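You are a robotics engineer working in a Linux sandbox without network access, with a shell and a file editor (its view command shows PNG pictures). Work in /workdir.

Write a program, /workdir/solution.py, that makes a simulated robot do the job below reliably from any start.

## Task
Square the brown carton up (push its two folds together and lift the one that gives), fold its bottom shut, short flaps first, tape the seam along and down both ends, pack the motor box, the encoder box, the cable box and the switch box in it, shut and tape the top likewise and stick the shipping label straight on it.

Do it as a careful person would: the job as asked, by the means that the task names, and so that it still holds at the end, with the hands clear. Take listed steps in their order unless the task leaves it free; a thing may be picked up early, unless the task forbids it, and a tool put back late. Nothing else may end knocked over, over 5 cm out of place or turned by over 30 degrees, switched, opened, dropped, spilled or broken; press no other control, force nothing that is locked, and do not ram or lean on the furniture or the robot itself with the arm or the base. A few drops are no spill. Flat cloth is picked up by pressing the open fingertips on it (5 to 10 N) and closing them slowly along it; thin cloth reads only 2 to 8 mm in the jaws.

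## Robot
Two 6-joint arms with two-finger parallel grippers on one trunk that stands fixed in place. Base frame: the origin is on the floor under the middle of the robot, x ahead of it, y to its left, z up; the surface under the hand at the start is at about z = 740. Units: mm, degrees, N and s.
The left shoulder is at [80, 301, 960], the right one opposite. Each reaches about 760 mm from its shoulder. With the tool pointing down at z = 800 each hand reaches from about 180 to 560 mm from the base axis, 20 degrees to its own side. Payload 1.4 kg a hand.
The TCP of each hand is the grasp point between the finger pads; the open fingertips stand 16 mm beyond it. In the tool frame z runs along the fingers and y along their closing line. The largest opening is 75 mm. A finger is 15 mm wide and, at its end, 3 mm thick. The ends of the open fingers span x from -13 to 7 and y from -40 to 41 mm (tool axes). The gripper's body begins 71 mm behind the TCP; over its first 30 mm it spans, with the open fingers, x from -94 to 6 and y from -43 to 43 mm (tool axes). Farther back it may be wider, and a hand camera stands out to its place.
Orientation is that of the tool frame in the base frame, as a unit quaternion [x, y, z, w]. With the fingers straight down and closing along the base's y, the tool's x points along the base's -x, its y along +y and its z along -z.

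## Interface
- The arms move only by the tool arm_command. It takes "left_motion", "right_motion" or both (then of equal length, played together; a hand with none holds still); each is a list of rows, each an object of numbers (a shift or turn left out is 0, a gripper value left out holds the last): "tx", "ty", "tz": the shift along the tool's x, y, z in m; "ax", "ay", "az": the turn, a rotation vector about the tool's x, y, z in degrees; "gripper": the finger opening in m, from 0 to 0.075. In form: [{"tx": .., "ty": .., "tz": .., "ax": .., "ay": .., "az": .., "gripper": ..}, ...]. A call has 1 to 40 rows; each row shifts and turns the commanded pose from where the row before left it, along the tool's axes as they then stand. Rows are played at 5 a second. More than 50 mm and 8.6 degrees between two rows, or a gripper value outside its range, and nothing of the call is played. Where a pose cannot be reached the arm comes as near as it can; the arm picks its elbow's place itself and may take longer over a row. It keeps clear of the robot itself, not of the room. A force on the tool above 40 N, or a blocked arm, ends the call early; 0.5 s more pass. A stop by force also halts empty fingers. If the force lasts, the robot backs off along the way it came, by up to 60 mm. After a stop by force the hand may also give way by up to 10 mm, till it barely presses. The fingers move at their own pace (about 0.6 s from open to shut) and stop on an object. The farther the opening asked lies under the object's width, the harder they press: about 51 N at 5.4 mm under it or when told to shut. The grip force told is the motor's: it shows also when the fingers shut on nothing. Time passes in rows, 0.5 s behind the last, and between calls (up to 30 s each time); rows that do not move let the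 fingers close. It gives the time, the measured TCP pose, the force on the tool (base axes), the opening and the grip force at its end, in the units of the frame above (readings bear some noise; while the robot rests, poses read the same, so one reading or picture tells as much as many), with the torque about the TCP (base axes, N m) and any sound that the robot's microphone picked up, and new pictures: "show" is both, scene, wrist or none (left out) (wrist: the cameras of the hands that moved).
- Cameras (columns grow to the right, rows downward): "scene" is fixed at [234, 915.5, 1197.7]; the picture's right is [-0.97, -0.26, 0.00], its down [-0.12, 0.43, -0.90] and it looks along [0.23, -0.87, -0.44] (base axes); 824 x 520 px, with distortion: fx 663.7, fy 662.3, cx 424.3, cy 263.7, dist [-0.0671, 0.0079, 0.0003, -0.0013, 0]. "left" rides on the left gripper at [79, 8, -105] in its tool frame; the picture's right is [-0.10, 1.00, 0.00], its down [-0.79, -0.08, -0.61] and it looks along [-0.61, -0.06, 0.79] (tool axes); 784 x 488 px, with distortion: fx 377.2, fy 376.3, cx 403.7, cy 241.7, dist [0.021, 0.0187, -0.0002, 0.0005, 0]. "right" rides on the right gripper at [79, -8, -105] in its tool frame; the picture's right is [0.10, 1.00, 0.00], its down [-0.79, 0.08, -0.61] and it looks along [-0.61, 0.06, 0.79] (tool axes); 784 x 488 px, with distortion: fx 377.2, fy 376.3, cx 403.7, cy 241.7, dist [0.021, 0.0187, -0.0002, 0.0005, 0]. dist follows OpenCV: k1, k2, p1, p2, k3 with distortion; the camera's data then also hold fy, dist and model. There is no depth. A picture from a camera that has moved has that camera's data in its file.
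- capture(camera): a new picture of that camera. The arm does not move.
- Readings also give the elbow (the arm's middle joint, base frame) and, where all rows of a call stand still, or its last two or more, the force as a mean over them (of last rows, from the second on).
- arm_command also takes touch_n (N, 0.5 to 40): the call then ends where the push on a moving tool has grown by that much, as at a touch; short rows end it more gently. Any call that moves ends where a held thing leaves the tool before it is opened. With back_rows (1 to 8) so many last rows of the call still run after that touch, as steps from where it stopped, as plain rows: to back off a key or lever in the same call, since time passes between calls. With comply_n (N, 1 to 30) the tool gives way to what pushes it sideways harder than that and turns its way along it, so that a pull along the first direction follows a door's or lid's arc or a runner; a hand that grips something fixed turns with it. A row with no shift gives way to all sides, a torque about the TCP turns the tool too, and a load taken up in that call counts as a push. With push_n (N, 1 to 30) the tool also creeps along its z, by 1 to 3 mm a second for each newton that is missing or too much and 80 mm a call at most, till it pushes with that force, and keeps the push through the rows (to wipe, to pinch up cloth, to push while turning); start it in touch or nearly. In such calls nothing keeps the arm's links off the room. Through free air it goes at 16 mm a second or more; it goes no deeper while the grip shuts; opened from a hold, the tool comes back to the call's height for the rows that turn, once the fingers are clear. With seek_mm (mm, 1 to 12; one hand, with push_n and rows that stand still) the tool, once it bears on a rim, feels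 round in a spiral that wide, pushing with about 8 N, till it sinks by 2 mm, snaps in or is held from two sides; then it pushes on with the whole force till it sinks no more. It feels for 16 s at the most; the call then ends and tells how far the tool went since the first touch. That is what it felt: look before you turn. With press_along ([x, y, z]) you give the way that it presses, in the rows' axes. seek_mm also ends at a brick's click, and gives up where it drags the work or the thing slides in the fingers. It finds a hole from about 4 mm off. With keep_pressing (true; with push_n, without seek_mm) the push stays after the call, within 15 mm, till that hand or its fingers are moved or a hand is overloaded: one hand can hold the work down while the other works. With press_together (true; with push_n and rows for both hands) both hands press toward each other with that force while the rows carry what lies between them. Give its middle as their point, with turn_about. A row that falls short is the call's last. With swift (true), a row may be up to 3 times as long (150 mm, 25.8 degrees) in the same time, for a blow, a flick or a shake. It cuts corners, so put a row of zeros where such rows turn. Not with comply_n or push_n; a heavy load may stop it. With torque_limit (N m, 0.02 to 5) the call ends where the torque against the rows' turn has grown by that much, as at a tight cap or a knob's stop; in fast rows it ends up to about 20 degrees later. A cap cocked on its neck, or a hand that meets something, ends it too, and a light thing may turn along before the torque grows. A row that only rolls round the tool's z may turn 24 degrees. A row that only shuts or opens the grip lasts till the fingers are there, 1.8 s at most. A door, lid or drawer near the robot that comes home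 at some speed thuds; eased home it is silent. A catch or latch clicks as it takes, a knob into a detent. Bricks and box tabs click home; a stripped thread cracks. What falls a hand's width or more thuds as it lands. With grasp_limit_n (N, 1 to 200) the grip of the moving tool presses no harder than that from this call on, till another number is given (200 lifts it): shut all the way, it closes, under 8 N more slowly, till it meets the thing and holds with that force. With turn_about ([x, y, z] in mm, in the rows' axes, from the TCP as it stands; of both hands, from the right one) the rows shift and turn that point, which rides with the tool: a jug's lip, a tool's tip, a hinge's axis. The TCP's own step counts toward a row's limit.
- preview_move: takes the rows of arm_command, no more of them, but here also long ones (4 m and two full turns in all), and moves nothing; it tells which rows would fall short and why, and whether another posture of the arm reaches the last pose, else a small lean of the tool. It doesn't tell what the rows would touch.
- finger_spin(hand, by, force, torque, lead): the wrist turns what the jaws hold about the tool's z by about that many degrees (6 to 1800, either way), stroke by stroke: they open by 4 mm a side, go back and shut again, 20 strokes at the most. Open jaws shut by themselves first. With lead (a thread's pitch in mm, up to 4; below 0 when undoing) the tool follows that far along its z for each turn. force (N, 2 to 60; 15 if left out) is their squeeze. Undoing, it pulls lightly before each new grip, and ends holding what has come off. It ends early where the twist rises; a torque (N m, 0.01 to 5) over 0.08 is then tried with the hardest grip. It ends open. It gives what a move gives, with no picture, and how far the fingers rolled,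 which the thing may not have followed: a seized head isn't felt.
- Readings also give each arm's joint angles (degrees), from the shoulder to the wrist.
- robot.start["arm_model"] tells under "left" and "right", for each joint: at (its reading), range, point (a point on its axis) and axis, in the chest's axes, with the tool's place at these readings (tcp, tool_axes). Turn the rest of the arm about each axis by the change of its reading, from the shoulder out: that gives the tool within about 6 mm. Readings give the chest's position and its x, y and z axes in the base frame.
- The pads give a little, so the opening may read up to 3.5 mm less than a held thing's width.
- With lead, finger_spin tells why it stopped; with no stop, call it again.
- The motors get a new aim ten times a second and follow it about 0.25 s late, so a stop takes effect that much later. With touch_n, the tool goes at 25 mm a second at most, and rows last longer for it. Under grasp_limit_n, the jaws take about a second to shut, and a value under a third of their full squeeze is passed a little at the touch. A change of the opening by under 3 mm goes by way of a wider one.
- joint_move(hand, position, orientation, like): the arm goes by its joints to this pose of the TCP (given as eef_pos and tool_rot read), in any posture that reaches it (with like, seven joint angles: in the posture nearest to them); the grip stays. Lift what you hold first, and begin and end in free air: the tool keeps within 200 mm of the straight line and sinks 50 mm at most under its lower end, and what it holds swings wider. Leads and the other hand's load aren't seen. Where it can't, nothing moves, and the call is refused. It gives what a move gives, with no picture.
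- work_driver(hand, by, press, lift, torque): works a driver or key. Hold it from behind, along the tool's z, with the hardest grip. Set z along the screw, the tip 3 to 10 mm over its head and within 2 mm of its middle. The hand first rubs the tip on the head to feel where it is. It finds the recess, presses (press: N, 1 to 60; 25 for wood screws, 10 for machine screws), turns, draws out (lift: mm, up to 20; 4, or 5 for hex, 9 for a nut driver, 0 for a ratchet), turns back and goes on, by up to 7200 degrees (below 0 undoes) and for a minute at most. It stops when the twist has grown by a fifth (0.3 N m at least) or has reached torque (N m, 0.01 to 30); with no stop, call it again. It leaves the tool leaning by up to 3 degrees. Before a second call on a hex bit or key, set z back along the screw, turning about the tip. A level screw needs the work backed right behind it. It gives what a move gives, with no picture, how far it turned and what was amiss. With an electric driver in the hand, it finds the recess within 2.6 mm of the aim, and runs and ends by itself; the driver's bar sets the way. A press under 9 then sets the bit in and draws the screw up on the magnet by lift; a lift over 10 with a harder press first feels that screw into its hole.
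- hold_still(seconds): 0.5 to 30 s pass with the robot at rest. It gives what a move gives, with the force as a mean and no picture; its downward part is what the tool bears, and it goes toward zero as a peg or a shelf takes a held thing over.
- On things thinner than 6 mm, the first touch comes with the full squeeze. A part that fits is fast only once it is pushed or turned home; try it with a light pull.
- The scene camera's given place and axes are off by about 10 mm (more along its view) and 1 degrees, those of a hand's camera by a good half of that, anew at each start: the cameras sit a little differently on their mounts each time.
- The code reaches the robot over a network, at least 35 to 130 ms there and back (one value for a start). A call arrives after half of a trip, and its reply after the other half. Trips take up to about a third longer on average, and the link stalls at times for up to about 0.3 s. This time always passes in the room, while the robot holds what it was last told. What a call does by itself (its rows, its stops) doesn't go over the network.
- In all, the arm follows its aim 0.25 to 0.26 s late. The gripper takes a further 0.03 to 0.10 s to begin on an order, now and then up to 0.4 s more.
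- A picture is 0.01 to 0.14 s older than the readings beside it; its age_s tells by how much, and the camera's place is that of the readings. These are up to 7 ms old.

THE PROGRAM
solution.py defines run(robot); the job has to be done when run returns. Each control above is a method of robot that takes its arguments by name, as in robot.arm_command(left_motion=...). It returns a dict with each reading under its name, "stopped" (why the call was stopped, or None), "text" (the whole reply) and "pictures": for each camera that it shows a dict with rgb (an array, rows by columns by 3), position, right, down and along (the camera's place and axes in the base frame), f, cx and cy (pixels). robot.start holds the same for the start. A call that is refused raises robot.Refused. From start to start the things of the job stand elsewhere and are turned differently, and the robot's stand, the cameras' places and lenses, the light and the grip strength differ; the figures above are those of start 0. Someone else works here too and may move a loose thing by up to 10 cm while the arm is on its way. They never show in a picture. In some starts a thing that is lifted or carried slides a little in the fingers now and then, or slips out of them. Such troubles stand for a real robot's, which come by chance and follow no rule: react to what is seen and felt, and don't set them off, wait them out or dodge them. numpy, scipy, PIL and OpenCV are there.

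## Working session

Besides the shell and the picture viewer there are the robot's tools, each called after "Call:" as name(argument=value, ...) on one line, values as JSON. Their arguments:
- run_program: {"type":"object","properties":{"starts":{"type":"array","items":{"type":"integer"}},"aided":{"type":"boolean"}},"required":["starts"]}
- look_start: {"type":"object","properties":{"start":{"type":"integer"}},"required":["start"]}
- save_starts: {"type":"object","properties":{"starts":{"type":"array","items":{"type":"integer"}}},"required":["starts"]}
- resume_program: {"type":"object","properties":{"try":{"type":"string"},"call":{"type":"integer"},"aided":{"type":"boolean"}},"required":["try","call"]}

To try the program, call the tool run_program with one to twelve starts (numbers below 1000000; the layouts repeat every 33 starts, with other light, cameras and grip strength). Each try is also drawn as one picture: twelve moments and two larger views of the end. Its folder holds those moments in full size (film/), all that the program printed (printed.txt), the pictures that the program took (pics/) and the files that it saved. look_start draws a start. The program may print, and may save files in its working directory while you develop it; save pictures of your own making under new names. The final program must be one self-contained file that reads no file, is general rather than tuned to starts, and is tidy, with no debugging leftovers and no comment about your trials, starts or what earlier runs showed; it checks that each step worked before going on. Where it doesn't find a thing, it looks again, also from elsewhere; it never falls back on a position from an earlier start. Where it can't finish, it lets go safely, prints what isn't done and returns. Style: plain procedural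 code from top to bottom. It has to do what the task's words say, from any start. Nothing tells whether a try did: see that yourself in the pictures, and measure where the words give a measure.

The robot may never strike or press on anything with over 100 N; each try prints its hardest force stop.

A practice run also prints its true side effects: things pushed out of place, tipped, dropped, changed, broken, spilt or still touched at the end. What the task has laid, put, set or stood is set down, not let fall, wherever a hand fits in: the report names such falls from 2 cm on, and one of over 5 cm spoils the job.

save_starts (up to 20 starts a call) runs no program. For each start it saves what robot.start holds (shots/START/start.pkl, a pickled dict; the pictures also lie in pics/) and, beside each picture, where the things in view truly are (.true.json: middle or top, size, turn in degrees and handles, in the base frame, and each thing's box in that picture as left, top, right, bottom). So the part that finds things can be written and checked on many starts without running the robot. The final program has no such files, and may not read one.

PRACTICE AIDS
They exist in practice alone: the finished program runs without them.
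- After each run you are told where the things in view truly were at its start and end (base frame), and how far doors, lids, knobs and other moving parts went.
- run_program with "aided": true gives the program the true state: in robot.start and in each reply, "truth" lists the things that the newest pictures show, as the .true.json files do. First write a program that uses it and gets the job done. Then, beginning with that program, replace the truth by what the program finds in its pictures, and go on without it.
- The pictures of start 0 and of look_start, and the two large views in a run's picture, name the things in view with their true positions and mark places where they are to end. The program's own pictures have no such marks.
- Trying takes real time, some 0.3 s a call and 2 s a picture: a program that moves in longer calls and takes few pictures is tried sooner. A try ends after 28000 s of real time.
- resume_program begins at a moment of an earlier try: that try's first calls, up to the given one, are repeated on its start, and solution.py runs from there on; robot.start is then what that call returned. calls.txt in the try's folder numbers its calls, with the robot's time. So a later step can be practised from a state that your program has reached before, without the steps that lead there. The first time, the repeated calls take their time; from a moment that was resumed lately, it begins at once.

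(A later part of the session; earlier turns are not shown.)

```bash
cd /workdir && cat src/dev.py | head -90; for s in 51 54 47 44; do echo "== $s"; grep -n -i -B3 -A1 "reach" runs/104_start$s/log.txt | cut -c1-260 | head -24; done
```

```text
# ---------------------------------------------------------------- DEV ONLY
import json, pickle, time, sys, glob, traceback
np.set_printoptions(precision=1, suppress=True, linewidth=200)
_log = open('log.txt', 'a', buffering=1)
_n = [0]
SHOW = ('trouble', 'near90', 'far80', 'tape_over', 'tape_wall', 'label_free'); QUIET = True; STOP_AFTER = 99; FIRST = [0]; STEP = [0]; SKIP = ()
def log(*a):
    print(*a, file=_log)
def _keep(): return {a: b for a, b in state.items() if a not in ('robot', 'reading')}
class Spy:
    def __init__(s, r):
        s.r = r; s.start = r.start; s.Refused = r.Refused; s.n = 0; s.last = 0; s.truth = r.start.get('truth'); s.t0 = time.time()
    def __getattr__(s, name):
        def f(**k):
            r = getattr(s.r, name)(**k); s.n += 1
            if 'truth' in r: s.truth = r['truth']
            if name != 'capture':
                s.last = s.n
                why = r.get('stopped') or 'out of reach' in r['text']
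                with open('states.pkl', 'ab') as fh:
                    pickle.dump((s.n, r['time'], r['left_eef_pos'], r['right_eef_pos'], _keep(), [x for x in SIDES if why and x + '_motion' in k], STEP[0], False), fh)
                fr = sys._getframe(1)
                while fr.f_code.co_name in ('order', 'play', 'move', 'swing', 'grip', 'wait', 'rest'): fr = fr.f_back
                t = f"#{s.n} t={r['time']} {fr.f_code.co_name}"
                for side in SIDES:
                    if side + '_motion' in k or name != 'arm_command':
                        state['reading'] = r; p = measured(side)[0]; e = p - state['aim'][side][0]
                        t += f" {side[0].upper()}{p} e{e} F{np.array(r[side+'_wrist_force'])} w{r[side+'_gripper_width']}"
                extra = [l for l in r['text'].split('\n') if not l.startswith(('left_', 'right_', 'time', 'chest', 'left joints', 'right joints'))]
                log(t, ' ; '.join(extra))
            return r
        return f
_tag = ['']
_picture = picture
def picture(c):
    pic = _picture(c); _n[0] += 1
    name = f's{_n[0]:03d}_{_tag[0]}_{c}'
    cv2.imwrite(name + '.png', pic['rgb'][..., ::-1])
    d = {k: v for k, v in pic.items() if k != 'rgb'}
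    pickle.dump({'cam': d, 'truth': state['robot'].truth, 'state': _keep(), 'reading': {k: v for k, v in state['reading'].items() if k not in ('pictures', 'text', 'truth')}}, open(name + '.pkl', 'wb'))
    log('snap', name, 'call', state['robot'].n)
    return pic
_snapshot = snapshot
def snapshot(side):
    fr = sys._getframe(1)
    while fr.f_code.co_name in ('<listcomp>', 'look_from', 'find', 'carton_views'): fr = fr.f_back
    _tag[0] = fr.f_code.co_name.replace('_', '').replace('requirestillthere', 'still'); return _snapshot(side)
def snap(*cams, tag=''):
    _tag[0] = tag.replace('_', ''); return [picture(c) for c in cams]
def truth(name=None):
    T = {t['name']: t for t in state['robot'].truth or []}
    return T if name is None else T.get(name)
def carton_log(keys=('left wall', 'flap')):
    o = []
    for n, t in sorted(truth().items()):
        if n == 'brown carton': o.append(f"c{t.get('centre')} yaw{t['yaw']} tilt{t.get('tilt')}")
        elif 'now' in t and any(k in n for k in keys): o.append(f"{''.join(w[:2] for w in n.split()[2:] if w != 'flap')}={t['now']:.0f}")
    log('   TRUE', ' '.join(o))
def dev(tag, cams=('scene',)):
    if SHOW is None or tag in SHOW:
        snap(*cams, tag=tag); carton_log()
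        if 'label' in tag: label_log()
def label_log():
    t = truth('shipping label'); log('   TRUE label', t and {k: v for k, v in t.items() if k not in ('box', 'name', 'size')})
def dev_label(place):
    log('   LABEL', place, 'carton', state['carton']); label_log()
def dev_note(*a): log('   NOTE', *[np.round(x, 2) if isinstance(x, (float, np.ndarray)) else x for x in a])
def dev_fit(what, place, spread, fitting, n):
    log('   FIT', what, np.round(place, 1), 'sd', np.round(spread[:3], 2), f'share {fitting:.2f} views {n}')
def dev_roll(point, m, yaw, top):
    u, v = axes_of(yaw); r = tip('right', ROLLER) - m
    log('      ROLL', np.array(point), f's {-r@u:.0f} z {r[2]+TABLE-top:.0f} v {r@v:.0f}')
def dev_edge(ys, score):
    k = np.argmax(score); far = abs(np.arange(len(score)) - k) > 7; state['edge_score'] = (ys[k + 1], score[k], ys[1 + np.argmax(score * far)], (score * far).max()); log('   EDGE', state['edge_score'])
def dev_gun():
    g = truth('red tape gun'); log('   GUN', state['gun'][0][:2], round(state['gun'][1], 1), 'true', g and (g['handles'][0], g['yaw'], g['tilt']))
def dev_carton(views):
    m, yaw = state['carton']; t = truth('brown carton'); st = state['stage']; e = ''
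    if t:
        ty = wrap(t['yaw'] - yaw, 180) + yaw; u, v = axes_of(ty); c = vec(*t['centre'][:2], TABLE)
        w = truth('brown carton left wall') or truth('brown carton right wall') or {'now': 90}; a = np.radians(w['now'])
        c = c + 85 * np.cos(a) * u + (87 * np.sin(a) * v if 'bottom' in st else -87 * np.sin(a) * v if 'top' in st else 0)
        e = f'err u {(m-c)@u:.1f} v {(m-c)@v:.1f} yaw {yaw-ty:.1f}'
    log('   CARTON', st, m[:2], round(yaw, 1), e); carton_log()
_note_box = note_box
def note_box(name, middle, yaw):
    _note_box(name, middle, yaw); t = truth(name)
    log('   BOX', name, middle[:2], round(yaw), 'true', t and (t['centre'], t['yaw'], t['tilt']))
== 51
250-      ROLL [-127.3   12.     4.     0.     8. ] s -109 z 7 v -7
251-#159 t=287.3 roll R[ 418.7   -3.5 1130.7] e[14.1  7.4 70.8] F[-0.7 -1.3  1.8] w22.0 heard: rip, rip
252-      ROLL [-10  12  10   0   8] s -13 z 8 v -2
253:#160 t=289.1 lay_tape L[354.8  24.7 941.6] e[ 13.3  -9.5 -17.8] F[-1.1  2.1  3.8] w43.9 left hand out of reach, approached as far as the arm can: row 6 (row 6: the arm would meet the other arm; short by 18.0 mm and 4.0 degrees)
254:   TROUBLE OutOfReach('an arm could not go where it was sent') ['shut_and_tape:2024', 'lay_tape:1554', 'move:284', 'play:2192', 'play:269']
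255-snap s052_trouble_scene call 161
--
323-#207 t=393.6 lay_tape L[377.   59.7 934.8] e[ 31.1 -38.8  75.7] F[-1.   0.6 22.3] w0.0 
324-#208 t=395.0 roll R[ 230.9  134.2 1100.5] e[10.  -1.8 44.8] F[-0.5 -1.9  1.9] w22.0 heard: rip
325-      ROLL [119.3  12.   42.    0.    8. ] s 113 z 8 v -1
326:#209 t=397.5 roll R[ 187.5  163.  1090.6] e[ 4.1  0.2 26.8] F[ 1.2 -0.8 -3.1] w22.0 right hand out of reach, approached as far as the arm can: row 10 (row 10: the arm would meet the robot's body; short by 11.0 mm and 1.0 degrees)
327:   TROUBLE OutOfReach('an arm could not go where it was sent') ['shut_and_tape:2024', 'lay_tape:1561', 'roll:1531', 'move:284', 'play:2192', 'play:269']
328-snap s059_trouble_scene call 210
329-   TRUE c[354.0, -79.0, 876.0] yaw-34.0 tilt90 babo=90 bato=1 frbo=90 frto=3 lebo=91 leto=0 lewa=88 ribo=93
330:#211 t=398.6 get_clear L[369.   64.7 938.5] e[ -7.2 -13.6 -20.1] F[-3.8 -0.4  5. ] w0.0 R[ 188.3  163.7 1098.4] e[0.8 0.7 7.8] F[ 0.   2.7 -3.8] w22.0 right hand out of reach, approached as far as the arm can: row 2 (row 2: the arm would meet the robot's b
331-#212 t=399.7 get_clear L[365.3  89.5 978. ] e[ -5.6   4.9 -20.5] F[-0.9 -0.5 -2.1] w0.0 R[ 190.1  161.8 1119.1] e[ 1.8 -1.9 20.7] F[-0.2  0.2 -3.8] w22.0 
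--
395-#256 t=503.1 lay_tape L[379.3  58.9 932.5] e[ 29.  -38.8  74. ] F[ 2.6 -0.8 23.1] w0.0 
396-#257 t=504.5 roll R[ 235.3  132.2 1100.7] e[10.9 -3.6 45.6] F[ 0.8 -1.7  2.9] w22.0 heard: rip
397-      ROLL [120.4  12.   42.    0.    8. ] s 112 z 9 v -2
398:#258 t=507.3 roll R[ 189.3  160.2 1076.2] e[ 2.1 -2.4 12.4] F[ 0.7 -2.5 -3.6] w22.0 right hand out of reach, approached as far as the arm can: row 11 (row 11: the arm would meet the robot's body; short by 10.0 mm and 1.0 degrees)
399:   TROUBLE OutOfReach('an arm could not go where it was sent') ['shut_and_tape:2024', 'lay_tape:1561', 'roll:1531', 'move:284', 'play:2192', 'play:269']
400-snap s066_trouble_scene call 259
--
== 54
245-      ROLL [-128.2   12.     4.     0.     8. ] s -108 z 6 v -6
246-#154 t=293.3 roll R[ 422.1    0.5 1129.1] e[16.  10.2 69.9] F[-0.6 -0.5  2.5] w21.8 
247-      ROLL [-10  12  10   0   8] s -13 z 6 v -1
248:#155 t=294.9 lay_tape L[352.8  25.  942.3] e[  9.5 -10.4 -17.1] F[-1.4  1.1  5.3] w43.7 left hand out of reach, approached as far as the arm can: row 5 (row 5: the arm would meet the other arm; short by 18.0 mm and 4.0 degrees)
249:   TROUBLE OutOfReach('an arm could not go where it was sent') ['shut_and_tape:2024', 'lay_tape:1554', 'move:284', 'play:2192', 'play:269']
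250-snap s053_trouble_scene call 156
--
311-      ROLL [-124.6   12.     4.     0.     8. ] s -111 z 6 v -7
312-#197 t=393.1 roll R[ 415.9   -2.5 1128.1] e[19.2  8.9 69.8] F[3.6 0.  3.4] w21.8 
313-      ROLL [-10  12  10   0   8] s -17 z 5 v -0
314:#198 t=395.0 lay_tape L[347.3  20.7 948.8] e[ 10.4 -19.8 -10.7] F[-3.   2.6  2.9] w43.8 left hand out of reach, approached as far as the arm can: row 6 (row 6: the arm would meet the other arm; short by 3.0 mm and 1.0 degrees)
315:   TROUBLE OutOfReach('an arm could not go where it was sent') ['shut_and_tape:2024', 'lay_tape:1554', 'move:284', 'play:2192', 'play:269']
316-snap s060_trouble_scene call 199
--
389-      ROLL [-116.8   12.     4.     0.     8. ] s -138 z -18 v -18
390-#247 t=513.7 roll R[ 468.2  -54.9 1093.5] e[ 65.5 -43.1  34.4] F[12.3 -6.9 -4.8] w22.4 
391-      ROLL [-10  12  10   0   8] s -123 z -21 v -46
392:#248 t=515.6 lay_tape L[338.   28.  942.7] e[ -2.6  -6.9 -16.8] F[-4.3  2.6  6.8] w43.7 left hand out of reach, approached as far as the arm can: row 6 (row 6: the arm would meet the other arm; short by 18.0 mm and 4.0 degrees)
393:   TROUBLE OutOfReach('an arm could not go where it was sent') ['shut_and_tape:2024', 'lay_tape:1554', 'move:284', 'play:2192', 'play:269']
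394-snap s069_trouble_scene call 249
--
467-      ROLL [-122.1   12.     4.     0.     8. ] s -111 z 5 v -8
468-#297 t=633.9 roll R[ 421.9   -1.9 1128.8] e[20.3 10.5 69.9] F[3.5 0.6 5. ] w21.8 heard: snap
469-      ROLL [-10  12  10   0   8] s -17 z 6 v 1
== 47
275-#174 t=335.0 lay_gun_down R[ 478.9 -450.2  781.3] e[ 6.3 -1.8  5.3] F[-0.3 -0.4 -2.8] w21.8 
276-#175 t=336.3 lay_gun_down R[ 485.  -448.6  773.3] e[12.3 -0.2 14.3] F[-3.4  0.9 -0.9] w21.8 
277-#176 t=337.1 lay_gun_down R[ 484.1 -449.8  769.5] e[11.5 -1.4 11.5] F[-1.3 -0.1  3.5] w21.8 
278:#177 t=339.2 lay_gun_down R[ 486.7 -450.4  771.1] e[14.  -2.  13.1] F[0.6 0.3 0.3] w59.8 right hand out of reach, approached as far as the arm can: row 1 (row 1: the arm can't take that pose from this posture; short by 0.0 mm and 4.0 degrees)
279:   TROUBLE OutOfReach('an arm could not go where it was sent') ['shut_and_tape:2026', 'lay_gun_down:1509', 'grip:289', 'play:2192', 'play:269']
280-snap s053_trouble_scene call 178
== 44
485-      ROLL [-119.3   12.     4.     0.     8. ] s -101 z 4 v -10
486-#325 t=628.6 roll R[ 448.7  -16.7 1045.4] e[22.3  9.  66.3] F[ 1.7 -0.2  3.4] w21.8 heard: rip, rip
487-      ROLL [-10  12  10   0   8] s -10 z 5 v -5
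488:#326 t=630.6 lay_tape L[381.1  14.7 859.2] e[ 10.7  -7.5 -18.3] F[-1.3  1.7  3.7] w43.7 left hand out of reach, approached as far as the arm can: row 7 (row 7: the arm would meet the other arm; short by 16.0 mm and 3.0 degrees)
489:   TROUBLE OutOfReach('an arm could not go where it was sent') ['shut_and_tape:2024', 'lay_tape:1554', 'move:284', 'play:2192', 'play:269']
490-snap s084_trouble_scene call 327
```

```bash
cd /workdir && for s in 41; do echo "== $s"; awk '/^STEP 5/{f=1} /^STEP 6/{f=0} f' runs/104_start$s/log.txt | grep -E "ROLL|TROUBLE|GUN|NOTE|CARTON|heard|snap s.*(tape|trouble|far80)|take_gun|grasp_gun" | cut -c1-190 | head -120; done
```

```text
== 41
   GUN [ 370.4 -514.3] 53.9 true ([374.0, -513.0, 769.0], 54.0, 0)
   NOTE apart 253.27 252
   NOTE slid 250.49
   CARTON half shut at the bottom [402.8 -10.1] -35.3 err u -1.8 v 3.3 yaw -1.3
snap s056_far80_scene call 158
   NOTE held flaps -2.74 0.43
   CARTON shut at the bottom [407.3  -3.6] -32.7 err u -2.0 v 4.0 yaw -0.7
#163 t=276.6 grasp_gun R[ 396.4 -474.3  870. ] e[-0.5  3.6  0. ] F[-2.2  2.  -0.2] w63.7 
   NOTE still there [ 1.6 -2.  -0.2] 0.84 0.9
#165 t=278.5 grasp_gun R[ 399.2 -476.3  759.4] e[2.3 1.6 1.4] F[-0.3 -0.3  1.3] w63.7 
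#166 t=279.6 grasp_gun R[ 399.6 -477.4  759.7] e[2.7 0.5 1.7] F[0.  0.2 2.2] w22.0 
   NOTE gun width 22.0
#167 t=281.8 take_gun R[ 398.  -476.2  927.1] e[ 1.   1.7 -2.9] F[-0.3  0.3 -5. ] w22.0 
      ROLL [-170  -62    0] s -166 z -66 v -1
      ROLL [-136.   -58.4    0.     7. ] s -128 z -62 v -7
      ROLL [-128.1  -30.     0.     7.    -0.5] s -128 z -37 v -3
      ROLL [-128.1   -2.1    0.     7.    -0.5] s -128 z -10 v -4
      ROLL [-117.1   24.     4. ] s -111 z 22 v 0
      ROLL [-127.   12.    4.    0.    8.] s -111 z 12 v -1
      ROLL [-10  12  10   0   8] s -17 z 12 v 5
      ROLL [95 12 38  0  8] s 87 z 12 v -1
      ROLL [124.6  12.   42.    0.    8. ] s 114 z 11 v -4
      ROLL [151.9 -14.   50. ] s 156 z -13 v 1
      ROLL [141.9 -16.9  50.   -7. ] s 129 z -13 v -11
snap s059_tapewall_scene call 184
      ROLL [141.9 -64.   46.   -7. ] s 129 z -56 v -7
      ROLL [230 -22  22] s 235 z -25 v 0
   TROUBLE Failed('no tape went on the right end and the right half of the seam and the left half of the seam and the left end') ['shut_and_tape:2027', 'require:27']
snap s060_trouble_scene call 196
   CARTON shut at the bottom [427.1 -19.4] -34.0 err u 3.2 v 2.7 yaw -2.0
   GUN [ 376.  -507.2] 53.3 true ([378.0, -507.0, 769.0], 53.0, 0)
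   NOTE apart 251.24 252
   NOTE slid 251.1
   CARTON shut at the bottom [403.4  -8.5] -36.8 err u 0.0 v 6.4 yaw -1.8
snap s066_far80_scene call 221
   NOTE held flaps -5.24 -0.92
   CARTON shut at the bottom [401.   -9.7] -36.9 err u -1.2 v -5.9 yaw -1.9
#226 t=409.8 grasp_gun R[ 402.5 -470.4  871.3] e[-0.5  0.7  1.3] F[-1.9  0.8  0.2] w64.1 
   NOTE still there [ 1.  -3.3 -0.3] 0.84 0.89
#228 t=411.7 grasp_gun R[ 403.5 -472.9  761. ] e[ 0.5 -1.8  3. ] F[0.5 0.  0.6] w64.1 
#229 t=412.8 grasp_gun R[ 404.  -472.5  760.6] e[ 1.1 -1.4  2.6] F[ 0.4 -0.1  1.5] w22.0 
   NOTE gun width 22.0
#230 t=415.0 take_gun R[ 409.4 -466.9  939.8] e[6.5 4.2 9.8] F[-1.3  0.7  0. ] w0.0 
   TROUBLE Failed('a move was stopped: stopped in row 1 (right hand): the held thing left the tool; the commanded pose is now the measured one') ['shut_and_tape:2024', 'lay_tape:1542', 'swin
snap s069_trouble_scene call 232
   CARTON shut at the bottom [415.9 -18. ] -37.3 err u 3.0 v 3.0 yaw -2.3
   GUN [ 375.6 -553.6] 56.6 true ([378.0, -553.0, 769.0], 56.0, 0)
snap s073_far80_scene call 250
   NOTE held flaps -5.41 -0.51
   CARTON shut at the bottom [412.4 -16.1] -37.2 err u -1.6 v -6.6 yaw -2.2
#255 t=464.3 grasp_gun R[ 400.2 -514.8  870.9] e[-0.2  1.2  0.9] F[-2.7  2.2 -1. ] w64.1 
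   NOTE still there [ 0.2 -3.4 -0.3] 0.83 0.92
#257 t=466.2 grasp_gun R[ 401.4 -517.   760.7] e[ 1.  -0.9  2.7] F[-0.1  1.3  1.1] w64.1 
#258 t=467.4 grasp_gun R[ 401.6 -516.8  759.9] e[ 1.2 -0.7  1.9] F[-1.2  1.   0.3] w22.0 
   NOTE gun width 22.0
#259 t=469.5 take_gun R[ 401.4 -515.3  927.1] e[ 1.1  0.7 -2.9] F[-0.6  0.6 -6.1] w22.0 
      ROLL [-170  -62    0] s -168 z -64 v -1
      ROLL [-136.   -60.5    0.     7. ] s -129 z -64 v -4
      ROLL [-129.5  -30.     0.     7.    -0.5] s -129 z -36 v -2
      ROLL [-129.5   -3.3    0.     7.    -0.5] s -129 z -9 v -4
      ROLL [-118.5   24.     4. ] s -118 z 24 v 1
      ROLL [-123.1   12.     4.     0.     8. ] s -113 z 9 v -4
#267 t=490.4 roll R[ 434.4  -15.6 1133.1] e[21.6  6.9 73.9] F[1.6 0.1 4.6] w22.0 heard: rip, rip
      ROLL [-10  12  10   0   8] s -20 z 10 v 2
#270 t=497.6 roll R[ 278.4  102.3 1109.6] e[13.6  1.3 56.2] F[ 0.5 -0.7  4.7] w22.0 heard: rip, rip, rip
      ROLL [95 12 38  0  8] s 87 z 10 v 0
#273 t=503.0 roll R[ 246.6  125.3 1102.2] e[12.9 -3.7 48.4] F[ 0.3 -1.   4.8] w22.0 heard: rip
      ROLL [124.  12.  42.   0.   8.] s 113 z 10 v -2
      ROLL [150.5 -14.   50. ] s 152 z -13 v 2
#275 t=507.7 roll R[ 212.5  144.5 1057.3] e[-23.2  27.1   8. ] F[-5.   3.9 -1.4] w22.0 heard: rip
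      ROLL [140.5 -17.   50.   -7. ] s 126 z -14 v -9
snap s076_tapewall_scene call 276
#277 t=509.3 roll R[ 220.7  139.3 1024.8] e[-23.8  30.5  16.2] F[-4.6  4.6 -3.8] w22.0 heard: rip
      ROLL [140.5 -64.   46.   -7. ] s 126 z -56 v -6
#278 t=511.5 roll R[ 202.6  156.6 1095.8] e[-0.1  2.2 -0.9] F[-0.9  0.4 -5.9] w22.0 heard: snap
      ROLL [230 -22  22] s 233 z -23 v 3
   TROUBLE Failed('no tape went on the right end') ['shut_and_tape:2027', 'require:27']
snap s077_trouble_scene call 288
   CARTON shut at the bottom [413.1 -19.2] -37.3 err u 0.7 v 3.5 yaw -2.3
   GUN [ 373.1 -556.2] 56.3 true ([377.0, -553.0, 769.0], 56.0, 0)
snap s081_far80_scene call 306
   NOTE held flaps -7.58 -1.55
   CARTON shut at the bottom [414.8 -12.9] -37.1 err u -2.1 v -10.4 yaw -2.1
#311 t=580.5 grasp_gun R[ 396.5 -516.   869.8] e[-1.6  2.7 -0.2] F[-1.5  1.7  0.2] w64.1 
   NOTE still there [ 2.7  0.1 -0.1] 0.84 0.87
#313 t=582.3 grasp_gun R[ 399.2 -518.7  760.6] e[1.1 0.  2.6] F[-1.2  0.6  0.6] w64.1 
#314 t=583.5 grasp_gun R[ 399.4 -518.4  760.1] e[1.3 0.3 2.1] F[-0.1 -1.2  1.9] w22.0 
   NOTE gun width 22.0
#315 t=585.8 take_gun R[ 399.5 -518.8  926.6] e[ 1.5 -0.1 -3.4] F[ 1.1 -1.  -3.9] w22.0 
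      ROLL [-170  -62    0] s -168 z -65 v -3
      ROLL [-136.   -59.2    0.     7. ] s -129 z -63 v -5
      ROLL [-129.3  -30.     0.     7.    -0.5] s -129 z -36 v -2
      ROLL [-129.3   -3.3    0.     7.    -0.5] s -129 z -8 v -2
      ROLL [-118.3   24.     4. ] s -117 z 25 v 1
      ROLL [-123.7   12.     4.     0.     8. ] s -115 z 12 v -2
#323 t=606.8 roll R[ 434.9  -10.6 1135. ] e[19.8  8.8 76.2] F[2.8 0.6 6.1] w22.0 heard: rip
      ROLL [-10  12  10   0   8] s -16 z 12 v 5
#326 t=614.1 roll R[ 279.7  106.1 1111.8] e[12.8  2.2 59.1] F[ 0.3 -2.2  2.4] w22.0 heard: rip, rip, rip
      ROLL [95 12 38  0  8] s 87 z 12 v 1
#329 t=619.4 roll R[ 249.1  128.5 1103.4] e[12.7 -2.9 50.3] F[ 1.1 -2.4  3. ] w22.0 heard: rip
      ROLL [123.2  12.   42.    0.    8. ] s 113 z 11 v -1
      ROLL [150.7 -14.   50. ] s 154 z -12 v 2
#331 t=623.9 roll R[ 213.3  146.7 1058. ] e[-24.6  26.3   9.6] F[-6.   4.9 -3.1] w22.0 heard: rip
      ROLL [140.7 -17.8  50.   -7. ] s 126 z -13 v -13
snap s084_tapewall_scene call 332
#333 t=625.5 roll R[ 222.6  141.6 1024.4] e[-24.   29.8  15.8] F[-5.4  2.9 -2.4] w22.0 heard: rip
      ROLL [140.7 -64.   46.   -7. ] s 126 z -56 v -8
#334 t=627.7 roll R[ 203.3  160.1 1096.4] e[-1.5  2.8 -0.3] F[-0.1  0.9 -6.7] w22.0 heard: snap
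      ROLL [230 -22  22] s 234 z -23 v 3
   TROUBLE Failed('no tape went on the right end') ['shut_and_tape:2027', 'require:27']
snap s085_trouble_scene call 343
```

```bash
cd /workdir && for s in 40; do echo "== $s"; awk '/^STEP 5/{f=1} /^STEP 6/{f=0} f' runs/104_start$s/log.txt | grep -E "ROLL|TROUBLE|GUN|NOTE|CARTON|heard|snap s.*(tape|trouble|far80)" | cut -c1-150 | head -60; done; for s in 42; do echo "== $s"; awk '/^STEP 14/{f=1} /^STEP 15/{f=0} f' runs/104_start$s/log.txt | grep -E "ROLL|TROUBLE|GUN|NOTE|CARTON|heard|snap s.*(tape|trouble|far80)" | cut -c1-150 | head -30; done; cat tools/mont.py | head -20
```

```text
== 40
   GUN [ 294.1 -485.7] 50.3 true ([298.0, -487.0, 769.0], 50.0, 0)
   NOTE apart 252.53 252
   NOTE slid 255.2
   CARTON half shut at the bottom [404.8 -12.6] -37.0 err u 1.5 v 0.1 yaw -3.0
snap s052_far80_scene call 155
   NOTE held flaps -3.51 -4.7
   CARTON shut at the bottom [404.6  -9.5] -33.8 err u -0.1 v 5.0 yaw -0.8
   NOTE still there [ 1.6 -3.  -0.7] 0.81 0.84
   NOTE gun width 21.8
      ROLL [-170  -62    0] s -166 z -61 v -2
      ROLL [-136.   -63.1    0.     7. ] s -130 z -63 v -6
      ROLL [-130.3  -30.     0.     7.    -0.5] s -129 z -36 v -7
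      ROLL [-130.3   -3.1    0.     7.    -0.5] s -130 z -9 v -7
      ROLL [-119.3   24.     4. ] s -115 z 26 v 0
#171 t=302.6 roll R[ 525.6  -78.6 1125. ] e[ 0.4  7.4 57.4] F[-5.7 -1.7  2. ] w21.8 heard: rip
      ROLL [-127.8   12.     4.     0.     8. ] s -109 z 5 v -7
      ROLL [-10  12  10   0   8] s -14 z 7 v -3
#174 t=309.6 lay_tape L[436.2 102.9 971.6] e[-0.7 -0.6  2.2] F[-4.9 -0.6 -0.9] w0.0 heard: rip
      ROLL [95 12 38  0  8] s 88 z 9 v -5
      ROLL [121.5  12.   42.    0.    8. ] s 110 z 9 v -6
      ROLL [149.7 -14.   50. ] s 152 z -10 v 1
      ROLL [139.7 -19.9  50.   -7. ] s 125 z -12 v -11
snap s055_tapewall_scene call 181
      ROLL [139.7 -64.   46.   -7. ] s 126 z -53 v -6
      ROLL [230 -22  22] s 234 z -21 v 1
   TROUBLE Failed('no tape went on the right end and the right half of the seam and the left half of the seam and the left end') ['shut_and_tape:2027'
snap s056_trouble_scene call 193
   CARTON shut at the bottom [404.4 -14.4] -36.0 err u 2.4 v 0.8 yaw -3.0
   GUN [ 304.8 -473. ] 49.6 true ([308.0, -474.0, 769.0], 49.0, 0)
   NOTE still there [-2.4 -9.2 -0.5] 0.95 0.81
   NOTE gun width 21.8
   GUN [ 291.5 -507.3] 53.9 true ([296.0, -506.0, 769.0], 54.0, 0)
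snap s062_far80_scene call 221
   NOTE held flaps -6.93 -5.38
   CARTON shut at the bottom [401. -15.] -35.2 err u -0.3 v -8.8 yaw -2.2
   NOTE still there [ 3.3  0.3 -0.3] 0.82 0.8
   NOTE gun width 21.8
      ROLL [-170  -62    0] s -167 z -66 v -2
      ROLL [-136.   -58.2    0.     7. ] s -129 z -60 v -5
#234 t=426.1 roll R[ 540.7 -103.1 1083.7] e[ 49.9 -31.9  16. ] F[ 8.6 -5.1 -3. ] w21.8 heard: rip
      ROLL [-129.3  -30.     0.     7.    -0.5] s -128 z -36 v -2
#235 t=427.3 roll R[ 541.1 -103.8 1107.2] e[ 50.  -32.7  11.5] F[ 6.7 -4.6 -5.7] w21.8 heard: rip
      ROLL [-129.3   -3.3    0.     7.    -0.5] s -129 z -12 v -3
      ROLL [-118.3   24.     4. ] s -116 z 24 v 1
      ROLL [-125.   12.    4.    0.    8.] s -110 z 5 v -8
#238 t=434.8 roll R[ 421.2  -12.6 1129.3] e[20.   8.2 69.5] F[2.9 0.5 5.5] w21.8 heard: rip, rip, rip
      ROLL [-10  12  10   0   8] s -17 z 7 v 1
#241 t=442.1 roll R[ 262.1   98.3 1107.7] e[13.1  2.1 55.4] F[ 0.6 -0.4  4.9] w21.8 heard: rip, rip, rip
      ROLL [95 12 38  0  8] s 86 z 9 v -2
#244 t=447.6 roll R[ 228.6  121.2 1100.9] e[12.2 -2.4 47.8] F[ 0.  -3.   2.4] w21.8 heard: rip
      ROLL [124.7  12.   42.    0.    8. ] s 115 z 9 v -3
      ROLL [150.7 -14.   50. ] s 153 z -12 v 2
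#246 t=452.2 roll R[ 194.7  137.5 1058.2] e[-24.2  25.2   9.4] F[-5.7  3.3 -3.2] w21.8 heard: rip
      ROLL [140.7 -17.5  50.   -7. ] s 125 z -13 v -12
snap s065_tapewall_scene call 247
#248 t=453.9 roll R[ 204.6  132.4 1024.5] e[-23.3  28.4  15.7] F[-5.6  3.3 -2.9] w21.8 heard: rip
      ROLL [140.7 -64.   46.   -7. ] s 125 z -56 v -6
#249 t=456.0 roll R[ 184.4  150.6 1096. ] e[-1.   2.6 -0.7] F[ 0.1  0.2 -5. ] w21.8 heard: snap
      ROLL [230 -22  22] s 234 z -23 v 4
   CARTON shut at the bottom [402.6 -17.5] -36.2 err u 2.6 v 0.8 yaw -3.2
== 42
   GUN [ 434.6 -495.1] 54.8 true ([438.0, -496.0, 769.0], 54.0, 0)
   NOTE apart 250.25 252
   NOTE slid 247.73
   CARTON half shut at the top [430.6 -14. ] -35.5 err u -0.9 v -0.7 yaw -0.5
snap s083_far80_scene call 302
   NOTE held flaps -4.74 -5.47
   CARTON shut at the top [429.8 -12.9] -35.0 err u -1.4 v 0.4 yaw 0.0
   NOTE still there [ 2.3 -5.9 -0.3] 0.84 0.86
   NOTE gun width 22.0
      ROLL [-170  -62    0] s -168 z -57 v 1
#314 t=649.6 roll R[571.3 -99.4 969.6] e[ 50.8 -26.7  28.7] F[ 9.5 -4.6 -5.4] w22.0 heard: rip
      ROLL [-136.   -66.6    0.     7. ] s -125 z -67 v -1
#315 t=651.3 roll R[ 567.2  -97.1 1006.9] e[ 53.  -30.8  24.6] F[ 9.7 -3.4 -3.5] w22.0 heard: snap, rip
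      ROLL [-125.2  -30.     0.     7.    -0.5] s -124 z -31 v 1
#316 t=652.5 roll R[ 567.9  -96.3 1026.2] e[ 53.  -30.1  21.4] F[ 6.7 -3.6 -5.1] w22.0 heard: rip
      ROLL [-125.2   -8.5    0.     7.    -0.5] s -124 z -11 v 1
#317 t=654.9 roll R[ 546.2  -78.9 1064.3] e[1.2 3.5 0.5] F[ 4.8  1.6 -2.7] w22.0 heard: rip
      ROLL [-114.2   24.     4. ] s -111 z 25 v 3
      ROLL [-121.6   12.     4.     0.     8. ] s -102 z 1 v -7
#319 t=660.1 roll R[ 447.8   -6.9 1042.8] e[23.3 14.9 64.1] F[ 2.2 -0.4  4.3] w22.0 heard: rip, rip
      ROLL [-10  12  10   0   8] s -9 z 2 v -1
#322 t=667.6 roll R[ 289.4  101.5 1019. ] e[14.   9.5 48.8] F[-0.4 -3.1  1.6] w22.0 heard: rip, rip, rip
      ROLL [95 12 38  0  8] s 90 z 1 v -5
#325 t=673.3 roll R[ 258.3  125.4 1012.4] e[14.2  6.1 41.2] F[-0.9 -4.2  1.4] w22.0 heard: rip
      ROLL [124.4  12.   42.    0.    8. ] s 117 z 2 v -4
      ROLL [154.8 -14.   50. ] s 157 z -12 v 7
#327 t=678.0 roll R[234.1 137.  982.1] e[-9.8 23.1 17.5] F[-0.2  2.2 -4.8] w22.0 heard: rip
      ROLL [144.8 -17.9  50.   -7. ] s 105 z 5 v -15
snap s086_tapewall_scene call 328
      ROLL [144.8 -64.   46.   -7. ] s 68 z 0 v -28
import sys,cv2,numpy as np,glob
out,cols,w=sys.argv[1],int(sys.argv[2]),int(sys.argv[3]); fs=[f for a in sys.argv[4:] for f in sorted(glob.glob(a))]
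ims=[]
for f in fs:
    i=cv2.imread(f); i=cv2.resize(i,(w,int(w*0.625)),interpolation=cv2.INTER_AREA); cv2.putText(i,f.split('/')[-1][:-4],(4,14),0,0.45,(0,255,255),1); ims.append(i)
while len(ims)%cols: ims.append(np.zeros_like(ims[0]))
cv2.imwrite(out,np.vstack([np.hstack(ims[k:k+cols]) for k in range(0,len(ims),cols)]))
```

```bash
cd /workdir && python3 tools/mont.py /tmp/a.png 2 800 runs/104_start41/s059_*.png runs/104_start41/s076_*.png runs/104_start40/s055_*.png runs/104_start42/s086_*.png && ls runs/104_start41 | tr '\n' ' ' | cut -c1-1500
```

```text
calls.txt film film.png log.txt pics printed.txt s001_survey_left.pkl s001_survey_left.png s002_survey_right.pkl s002_survey_right.png s003_survey_left.pkl s003_survey_left.png s004_survey_right.pkl s004_survey_right.png s005_survey_left.pkl s005_survey_left.png s006_survey_right.pkl s006_survey_right.png s007_survey_left.pkl s007_survey_left.png s008_survey_right.pkl s008_survey_right.png s009_survey_left.pkl s009_survey_left.png s010_survey_right.pkl s010_survey_right.png s011_survey_left.pkl s011_survey_left.png s012_survey_right.pkl s012_survey_right.png s013_survey_left.pkl s013_survey_left.png s014_survey_right.pkl s014_survey_right.png s015_survey_left.pkl s015_survey_left.png s016_survey_right.pkl s016_survey_right.png s017_survey_left.pkl s017_survey_left.png s018_survey_right.pkl s018_survey_right.png s019_survey_left.pkl s019_survey_left.png s020_survey_right.pkl s020_survey_right.png s021_survey_left.pkl s021_survey_left.png s022_survey_right.pkl s022_survey_right.png s023_survey_left.pkl s023_survey_left.png s024_survey_right.pkl s024_survey_right.png s025_survey_left.pkl s025_survey_left.png s026_survey_right.pkl s026_survey_right.png s027_findgun_right.pkl s027_findgun_right.png s028_still_right.pkl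 s028_still_right.png s029_findgun_right.pkl s029_findgun_right.png s030_findbox_left.pkl s030_findbox_left.png s031_comeover_left.pkl s031_comeover_left.png s032_findbox_left.pkl s032_findbox_left.png s033_comeover_left.pkl s033_comeover_left.png s034_findbox_left.p
```

View /tmp/a.png

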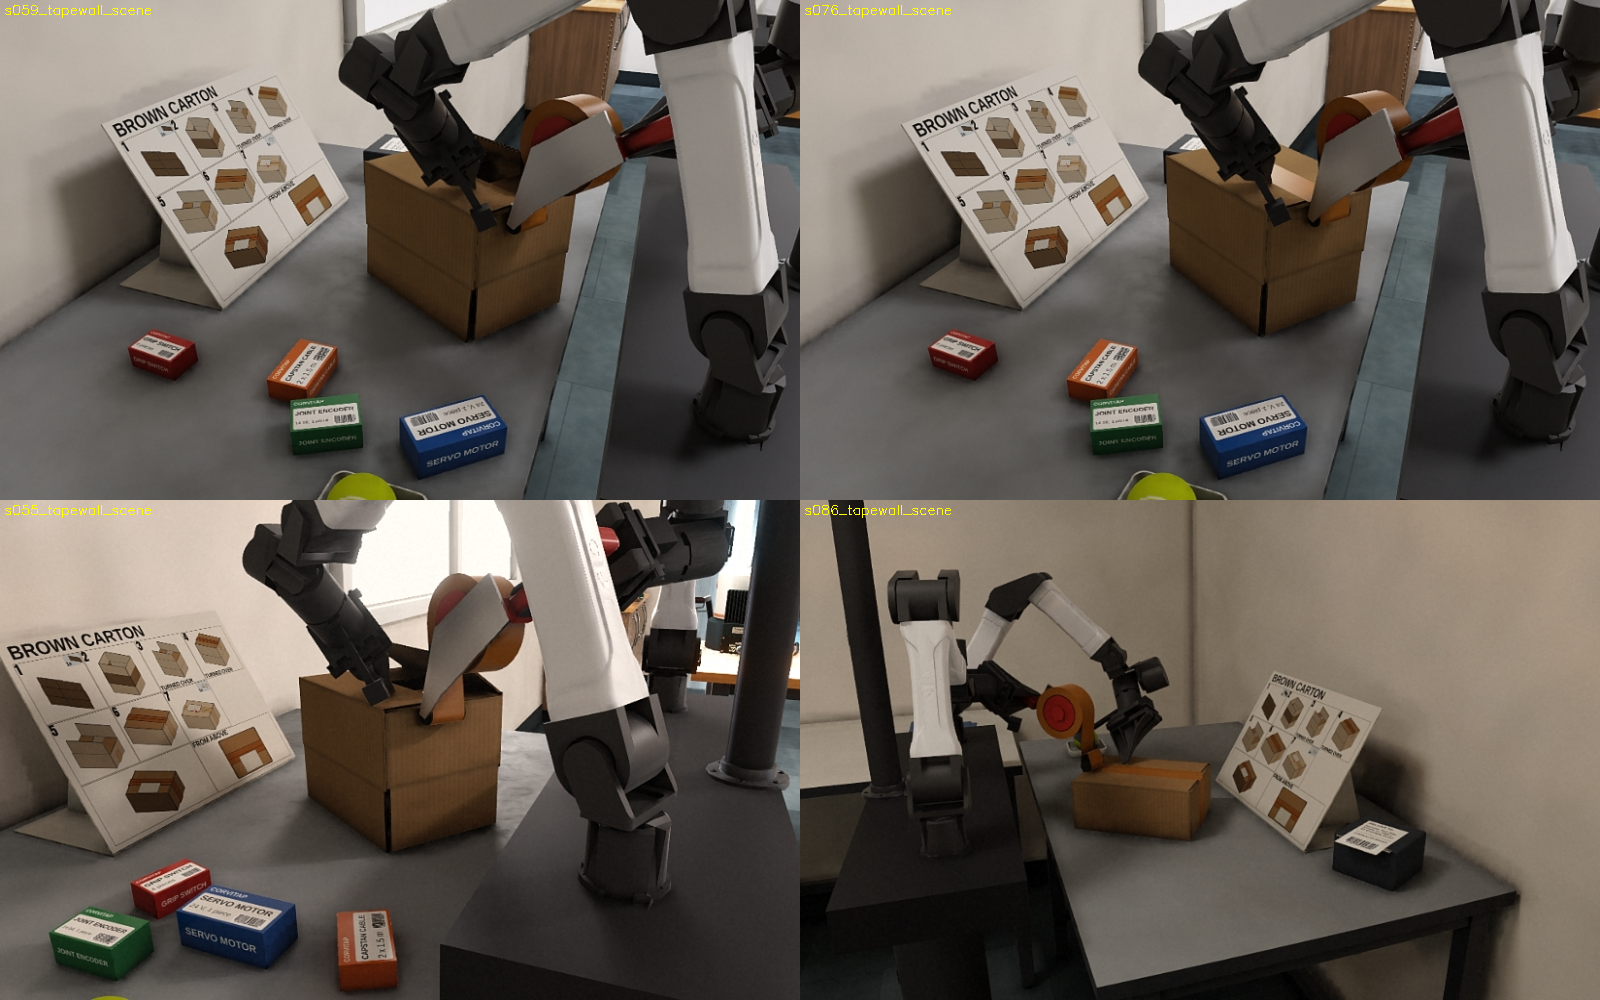

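```bash
cd /workdir && cat src/boxes.py | sed -n 120,241p; echo; awk '/^STEP 12/{f=1} /^STEP 13/{f=0} f' runs/104_start46/log.txt | cut -c1-170 | grep -v "^snap"; sed -n 262,276p runs/104_start47/log.txt | cut -c1-200
```

```text
    move(speed=80, left=[pressing("left", pose, 3.5 * unit(goal - seen[0]) - 7 * Z) for pose in way])
    dev('dragged')
    move(speed=120, left=[way[-1], shifted(way[-1], 35 * Z)])
    note_box(name, goal, state["room"][name][1])
    find_box(name, goal)


def parking_place(name, grasp, near):
    """A free place out of the way where a box can be set down with this grasp and later be taken up for packing."""
    spots = [vec(x, y, TABLE) for x in range(225, 620, 25) for y in range(200, 560, 25)]
    spots = [spot for spot in spots if is_table(spot) and np.linalg.norm(spot - state["room"][name][0]) > 40]
    for spot in sorted(spots, key=lambda spot: np.linalg.norm(spot - near)):
        for way in (0, -30, 30, -60, 60, -90, 90):
            if (box_gap(name, spot, way) > 26 and not in_the_way(name, spot, way, 6) and can_grasp(name, spot, way, grasp)
                    and best_grasp(name, spot, way, PACKING_GRASPS)):
                return spot, way
    return None


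def dragging_goal(name):
    """Where a box can be dragged to in a straight line, nearer to the left hand, and with which roll of the hand; or None."""
    middle, yaw = state["room"][name][:2]
    goals = [middle + length * heading(way) for way in range(0, 360, 15) for length in range(40, 241, 25)]
    goals = [goal for goal in goals if np.linalg.norm(goal - HANDY) < np.linalg.norm(middle - HANDY) - 25]
    least = min(box_gap(name, middle, yaw) - 1, 10)
    for goal in sorted(goals, key=lambda goal: np.linalg.norm(goal - HANDY) + 0.5 * np.linalg.norm(goal - middle)):
        if box_gap(name, goal, yaw) > 20 and is_table(goal) and all(box_gap(name, place, yaw) > least for place in np.linspace(middle, goal, 9)):
            for roll in (0, 60, -60, 90, -90, 108, -108):
                if (not tried_before(name, middle, roll) and margin("left", *drag_poses(name, middle, goal, roll, 35)[0]) > 8
                        and fits("left", drag_poses(name, middle, goal, roll), 0, (name,), 5)):
                    return goal, roll
    return None


def shift_box(name, near):
    """Carry a box to a parking place, or else drag it on; False if neither is possible."""
    for grasp in OTHER_GRASPS:
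        taking = best_grasp(name, *state["room"][name][:2], [grasp])
        parking = taking and parking_place(name, grasp, near)
        if parking:
            if pick_box(name, *taking):
                set_box_down(name, *parking, grasp)
            return True
    dragging = dragging_goal(name)
    if dragging:
        drag_box(name, *dragging)
    return bool(dragging)


def move_a_box(names):
    """Bring one of these boxes to a handy place, or else put another one aside that may be in their way."""
    def distance(name):
        return np.linalg.norm(state["room"][name][0] - HANDY)

    others = [name for name in BOX_SIZE if name in state["room"] and name not in names]
    for name in sorted(names, key=distance) + sorted(others, key=lambda name: np.linalg.norm(state["room"][name][0] - state["room"][names[0]][0])):
        if shift_box(name, HANDY if name in names else ASIDE):
            return
    raise Failed(f"the {names[0]} is out of reach")


def feel_down(pose_at, height):
    """Lower the held box in steps till it stops following; returns the height above the carton's floor at which it rests."""
    lags = []
    for height in range(height, -25, -7):
        move(speed=60, left=pose_at(height))
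        lags.append(measured("left")[0][2] - aim("left")[0][2])
        if lags[-1] > min(lags) + 9 or lags[-1] > 16:
            break
    move(left=pose_at(height + lags[-1] - 2))
    return height + lags[-1]


def lower_into_carton(name, grasp):
    """Lower the held box onto its stack, or else the other one; the hand passes the flaps' edges in the middle of the opening."""
    (middle, yaw), (u, v) = state["carton"], axes_of(state["carton"][1])

    def in_opening(height, tilt, aside=0.0):
        return middle + (4.5 + 1.68 * tilt) * u + aside * v + (height - TABLE) * Z, leaning(yaw, tilt)

    def slot(height):
        return box_pose(name, middle + STACK_ALONG * u + across * v, yaw, grasp, FLOOR + height - TABLE - 2)

    way_in = [shifted(in_opening(985, grasp[0] + 6), -16 * u), in_opening(910, grasp[0])]
    swing(left=way_in[0])
    for across in STACK_ACROSS[name] * vec(1, -1):
        height = sum(state["size"][other][2] for other in state["packed"] if STACK_ACROSS[other] == across)
        lower_way = [way_in[1], in_opening(865, grasp[0], 0.6 * across), slot(85 if state["jumbled"] else height + 30)]
        move(speed=110, left=lower_way)
        if not state["jumbled"]:
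            move(speed=60, left=slot(height))
        if state["jumbled"] or measured("left")[0][2] > aim("left")[0][2] + 15:
            state["jumbled"], height = True, feel_down(slot, 85)
        dev('in')
        if height + state["size"][name][2] < HIGHEST_STACK or across != STACK_ACROSS[name]:
            break
        state["jumbled"] = True
    let_go_of_box(name)
    state["packed"].append(name)
    move(speed=140, left=lower_way[::-1] + way_in[:1])


def lies_in_carton(name):
    """Look into the open carton for a box."""
    (middle, yaw), (u, v) = state["carton"], axes_of(state["carton"][1])
    for azimuth in (-60, 0):
        views = look_from(left=view_pose("left", middle + 30 * Z, 380, azimuth, 78))
        spots = [vec(*spot, TABLE) - middle for spot in spots_of(views, BOX_COLOUR[name], 35, 900)]
        if any(abs(spot @ u) < LONG / 2 - 10 and abs(spot @ v) < WIDE / 2 - 10 for spot in spots):
            return True
    return False


def find_lost_boxes():
    """Look for boxes that have slipped out of the fingers; one that fell into the carton stays there."""
    for name in BOX_SIZE:
        if name not in state["room"] and name not in state["packed"]:
            if state["stage"] == "open at the top" and lies_in_carton(name):
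                state["packed"].append(name)
                state["jumbled"] = True
            else:
                find_box(name, state["lost_at"])

STEP 12 packing the switch box | call 283 t=559.9 rt=1016 cpu=39
#284 t=562.4 look_from L[ 315.5  226.  1059.3] e[ 2.5 -5.1  2.4] F[ 0.7 -2.1  1.1] w74.9 R[ 312.6 -189.5 1057.3] e[-1.5  0.2  0.2] F[-1.8 -1.  -3.3] w74.5 
   FIT card [425.1  21.3 -90.2] sd [0.4 0.6 0.2] share 0.86 views 2
   CARTON open at the top [425.1  21.3] -90.2 err u 0.1 v 2.1 yaw 0.8
   TRUE c[510.0, 23.0, 792.0] yaw-91.0 tilt90 bato=-1 frto=-1 lebo=90 leto=0 lewa=88 ribo=90 rito=-1
#287 t=565.5 pack R[ 291.4 -329.4 1041.2] e[1.4 0.6 1.2] F[0.7 0.9 1.8] w74.5 
#288 t=569.0 look_from L[454.8 328.4 933.5] e[ 0.3 -5.1  3.8] F[-6.2 -0.1 -1.6] w74.9 
   FIT red [525.4 347.2 -89. ] sd [0.6 0.7 1.5] share 1.00 views 1
   BOX switch box [525.4 347.2] -89 true ([527.0, 344.0, 755.0], 91.0, 0)
#290 t=572.8 come_over L[526.1 354.4 817.1] e[ 0.9 -2.8  4.1] F[-0.5 -0.1  1. ] w68.9 
   NOTE hover 0.87
#292 t=574.4 pick_box L[526.8 353.6 767.5] e[ 1.6 -3.6  4.5] F[-4.4 -0.5  1.2] w68.9 
#293 t=576.0 pick_box L[527.  352.8 766.8] e[ 1.8 -4.4  3.8] F[2.1 0.4 2.2] w44.1 
#294 t=577.3 pick_box L[522.3 353.  808.6] e[-2.9 -4.2 -4.4] F[-5.5  1.2 -0.4] w44.1 
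#295 t=585.3 lower_into_carton L[426.6 -24.9 993.5] e[ 1.6 -0.5  8.5] F[ 3.6 -1.9  1.8] w44.1 
#296 t=587.8 lower_into_carton L[455.1 -38.1 835.2] e[-4.8 -3.2  3.2] F[-2.   1.4  0.5] w44.1 
#297 t=589.0 lower_into_carton L[456.5 -38.8 830.8] e[-3.5 -4.  28.8] F[ 0.6 -1.   9.6] w44.1 
#298 t=590.7 feel_down L[456.9 -37.8 849.5] e[-3.  -2.9 -2.5] F[-2.4  1.8 -2. ] w44.1 
#299 t=591.6 feel_down L[459.5 -39.6 848.8] e[-0.5 -4.8  3.8] F[ 5.5 -4.1  0.4] w44.1 
#300 t=592.4 feel_down L[458.4 -40.  843.2] e[-1.5 -5.2  5.2] F[ 2.7 -1.1 -0.3] w44.1 
#301 t=593.2 feel_down L[459.  -40.5 838.7] e[-1.  -5.6  7.7] F[-1.   0.3  0.6] w44.1 
#302 t=594.0 feel_down L[458.2 -38.7 840.1] e[-1.7 -3.9  3.3] F[ 4.5 -4.  -0.1] w44.1 
#303 t=596.3 lower_into_carton L[397.7 -37.3 866.6] e[ 7.8 -2.7 14.6] F[3.9 0.2 5.9] w44.1 
#304 t=597.1 feel_down L[398.  -37.6 866.7] e[ 8.1 -3.  14.7] F[ 2.9 -0.2  5.1] w44.1 
#305 t=598.0 feel_down L[398.3 -37.9 865.6] e[ 8.4 -3.3 20.6] F[2.  0.5 8.3] w44.1 
#306 t=598.8 feel_down L[393.5 -35.  867.1] e[ 3.6 -0.4  3.5] F[-1.3  0.5 -0.2] w44.1 
#307 t=600.1 let_go_of_box L[392.8 -35.5 866.7] e[ 2.9 -0.9  3.1] F[0.9 0.9 1.3] w56.0 
#308 t=602.1 lower_into_carton L[424.6 -26.3 984.5] e[-0.4 -2.  -0.5] F[-3.3  1.9 -3.3] w56.0 
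#166 t=315.5 roll R[ 181.1  147.2 1064. ] e[-0.9 -0.4  0.2] F[-0.3 -0.2 -2.7] w21.8 
      ROLL [147.5 -14.   50. ] s 150 z -16 v -0
#167 t=317.3 roll R[ 192.6  135.  1057.7] e[-27.1  24.3   5.4] F[-6.7  4.2 -3.4] w21.8 
      ROLL [137.5 -14.3  50.   -7. ] s 125 z -14 v -13
snap s052_tapewall_scene call 168
   TRUE c[354.0, -88.0, 876.0] yaw-32.0 tilt90 babo=90 bato=-1 frbo=53 lebo=91 leto=0 lewa=88 ribo=93
#169 t=319.1 roll R[ 201.   130.3 1020.9] e[-28.   27.6  12. ] F[-6.8  0.8 -2.2] w21.8 
      ROLL [137.5 -64.   46.   -7. ] s 126 z -60 v -8
#170 t=321.4 roll R[ 180.5  147.6 1092.8] e[-2.6  0.8 -3.9] F[ 0.3 -1.2 -6.5] w21.8 
      ROLL [230 -22  22] s 233 z -26 v -1
#171 t=323.2 lay_tape L[414.6  74.  981.4] e[-1.7 -1.4  2. ] F[-2.5  0.4 -0.6] w0.0 
#172 t=325.2 shut_and_tape L[ 292.7  328.8 1041.3] e[ 2.7 -1.2  1.3] F[ 0.9  0.8 -2. ] w0.0 
#173 t=333.0 lay_gun_down R[ 475.9 -450.9  932.6] e[ 3.2 -2.5  2.6] F[ 1.9 -1.  -2.6] w21.8 
#174 t=335.0 lay_gun_down R[ 478.9 -450.2  781.3] e[ 6.3 -1.8  5.3] F[-0.3 -0.4 -2.8] w21.8 
#175 t=336.3 lay_gun_down R[ 485.  -448.6  773.3] e[12.3 -0.2 14.3] F[-3.4  0.9 -0.9] w21.8 
```

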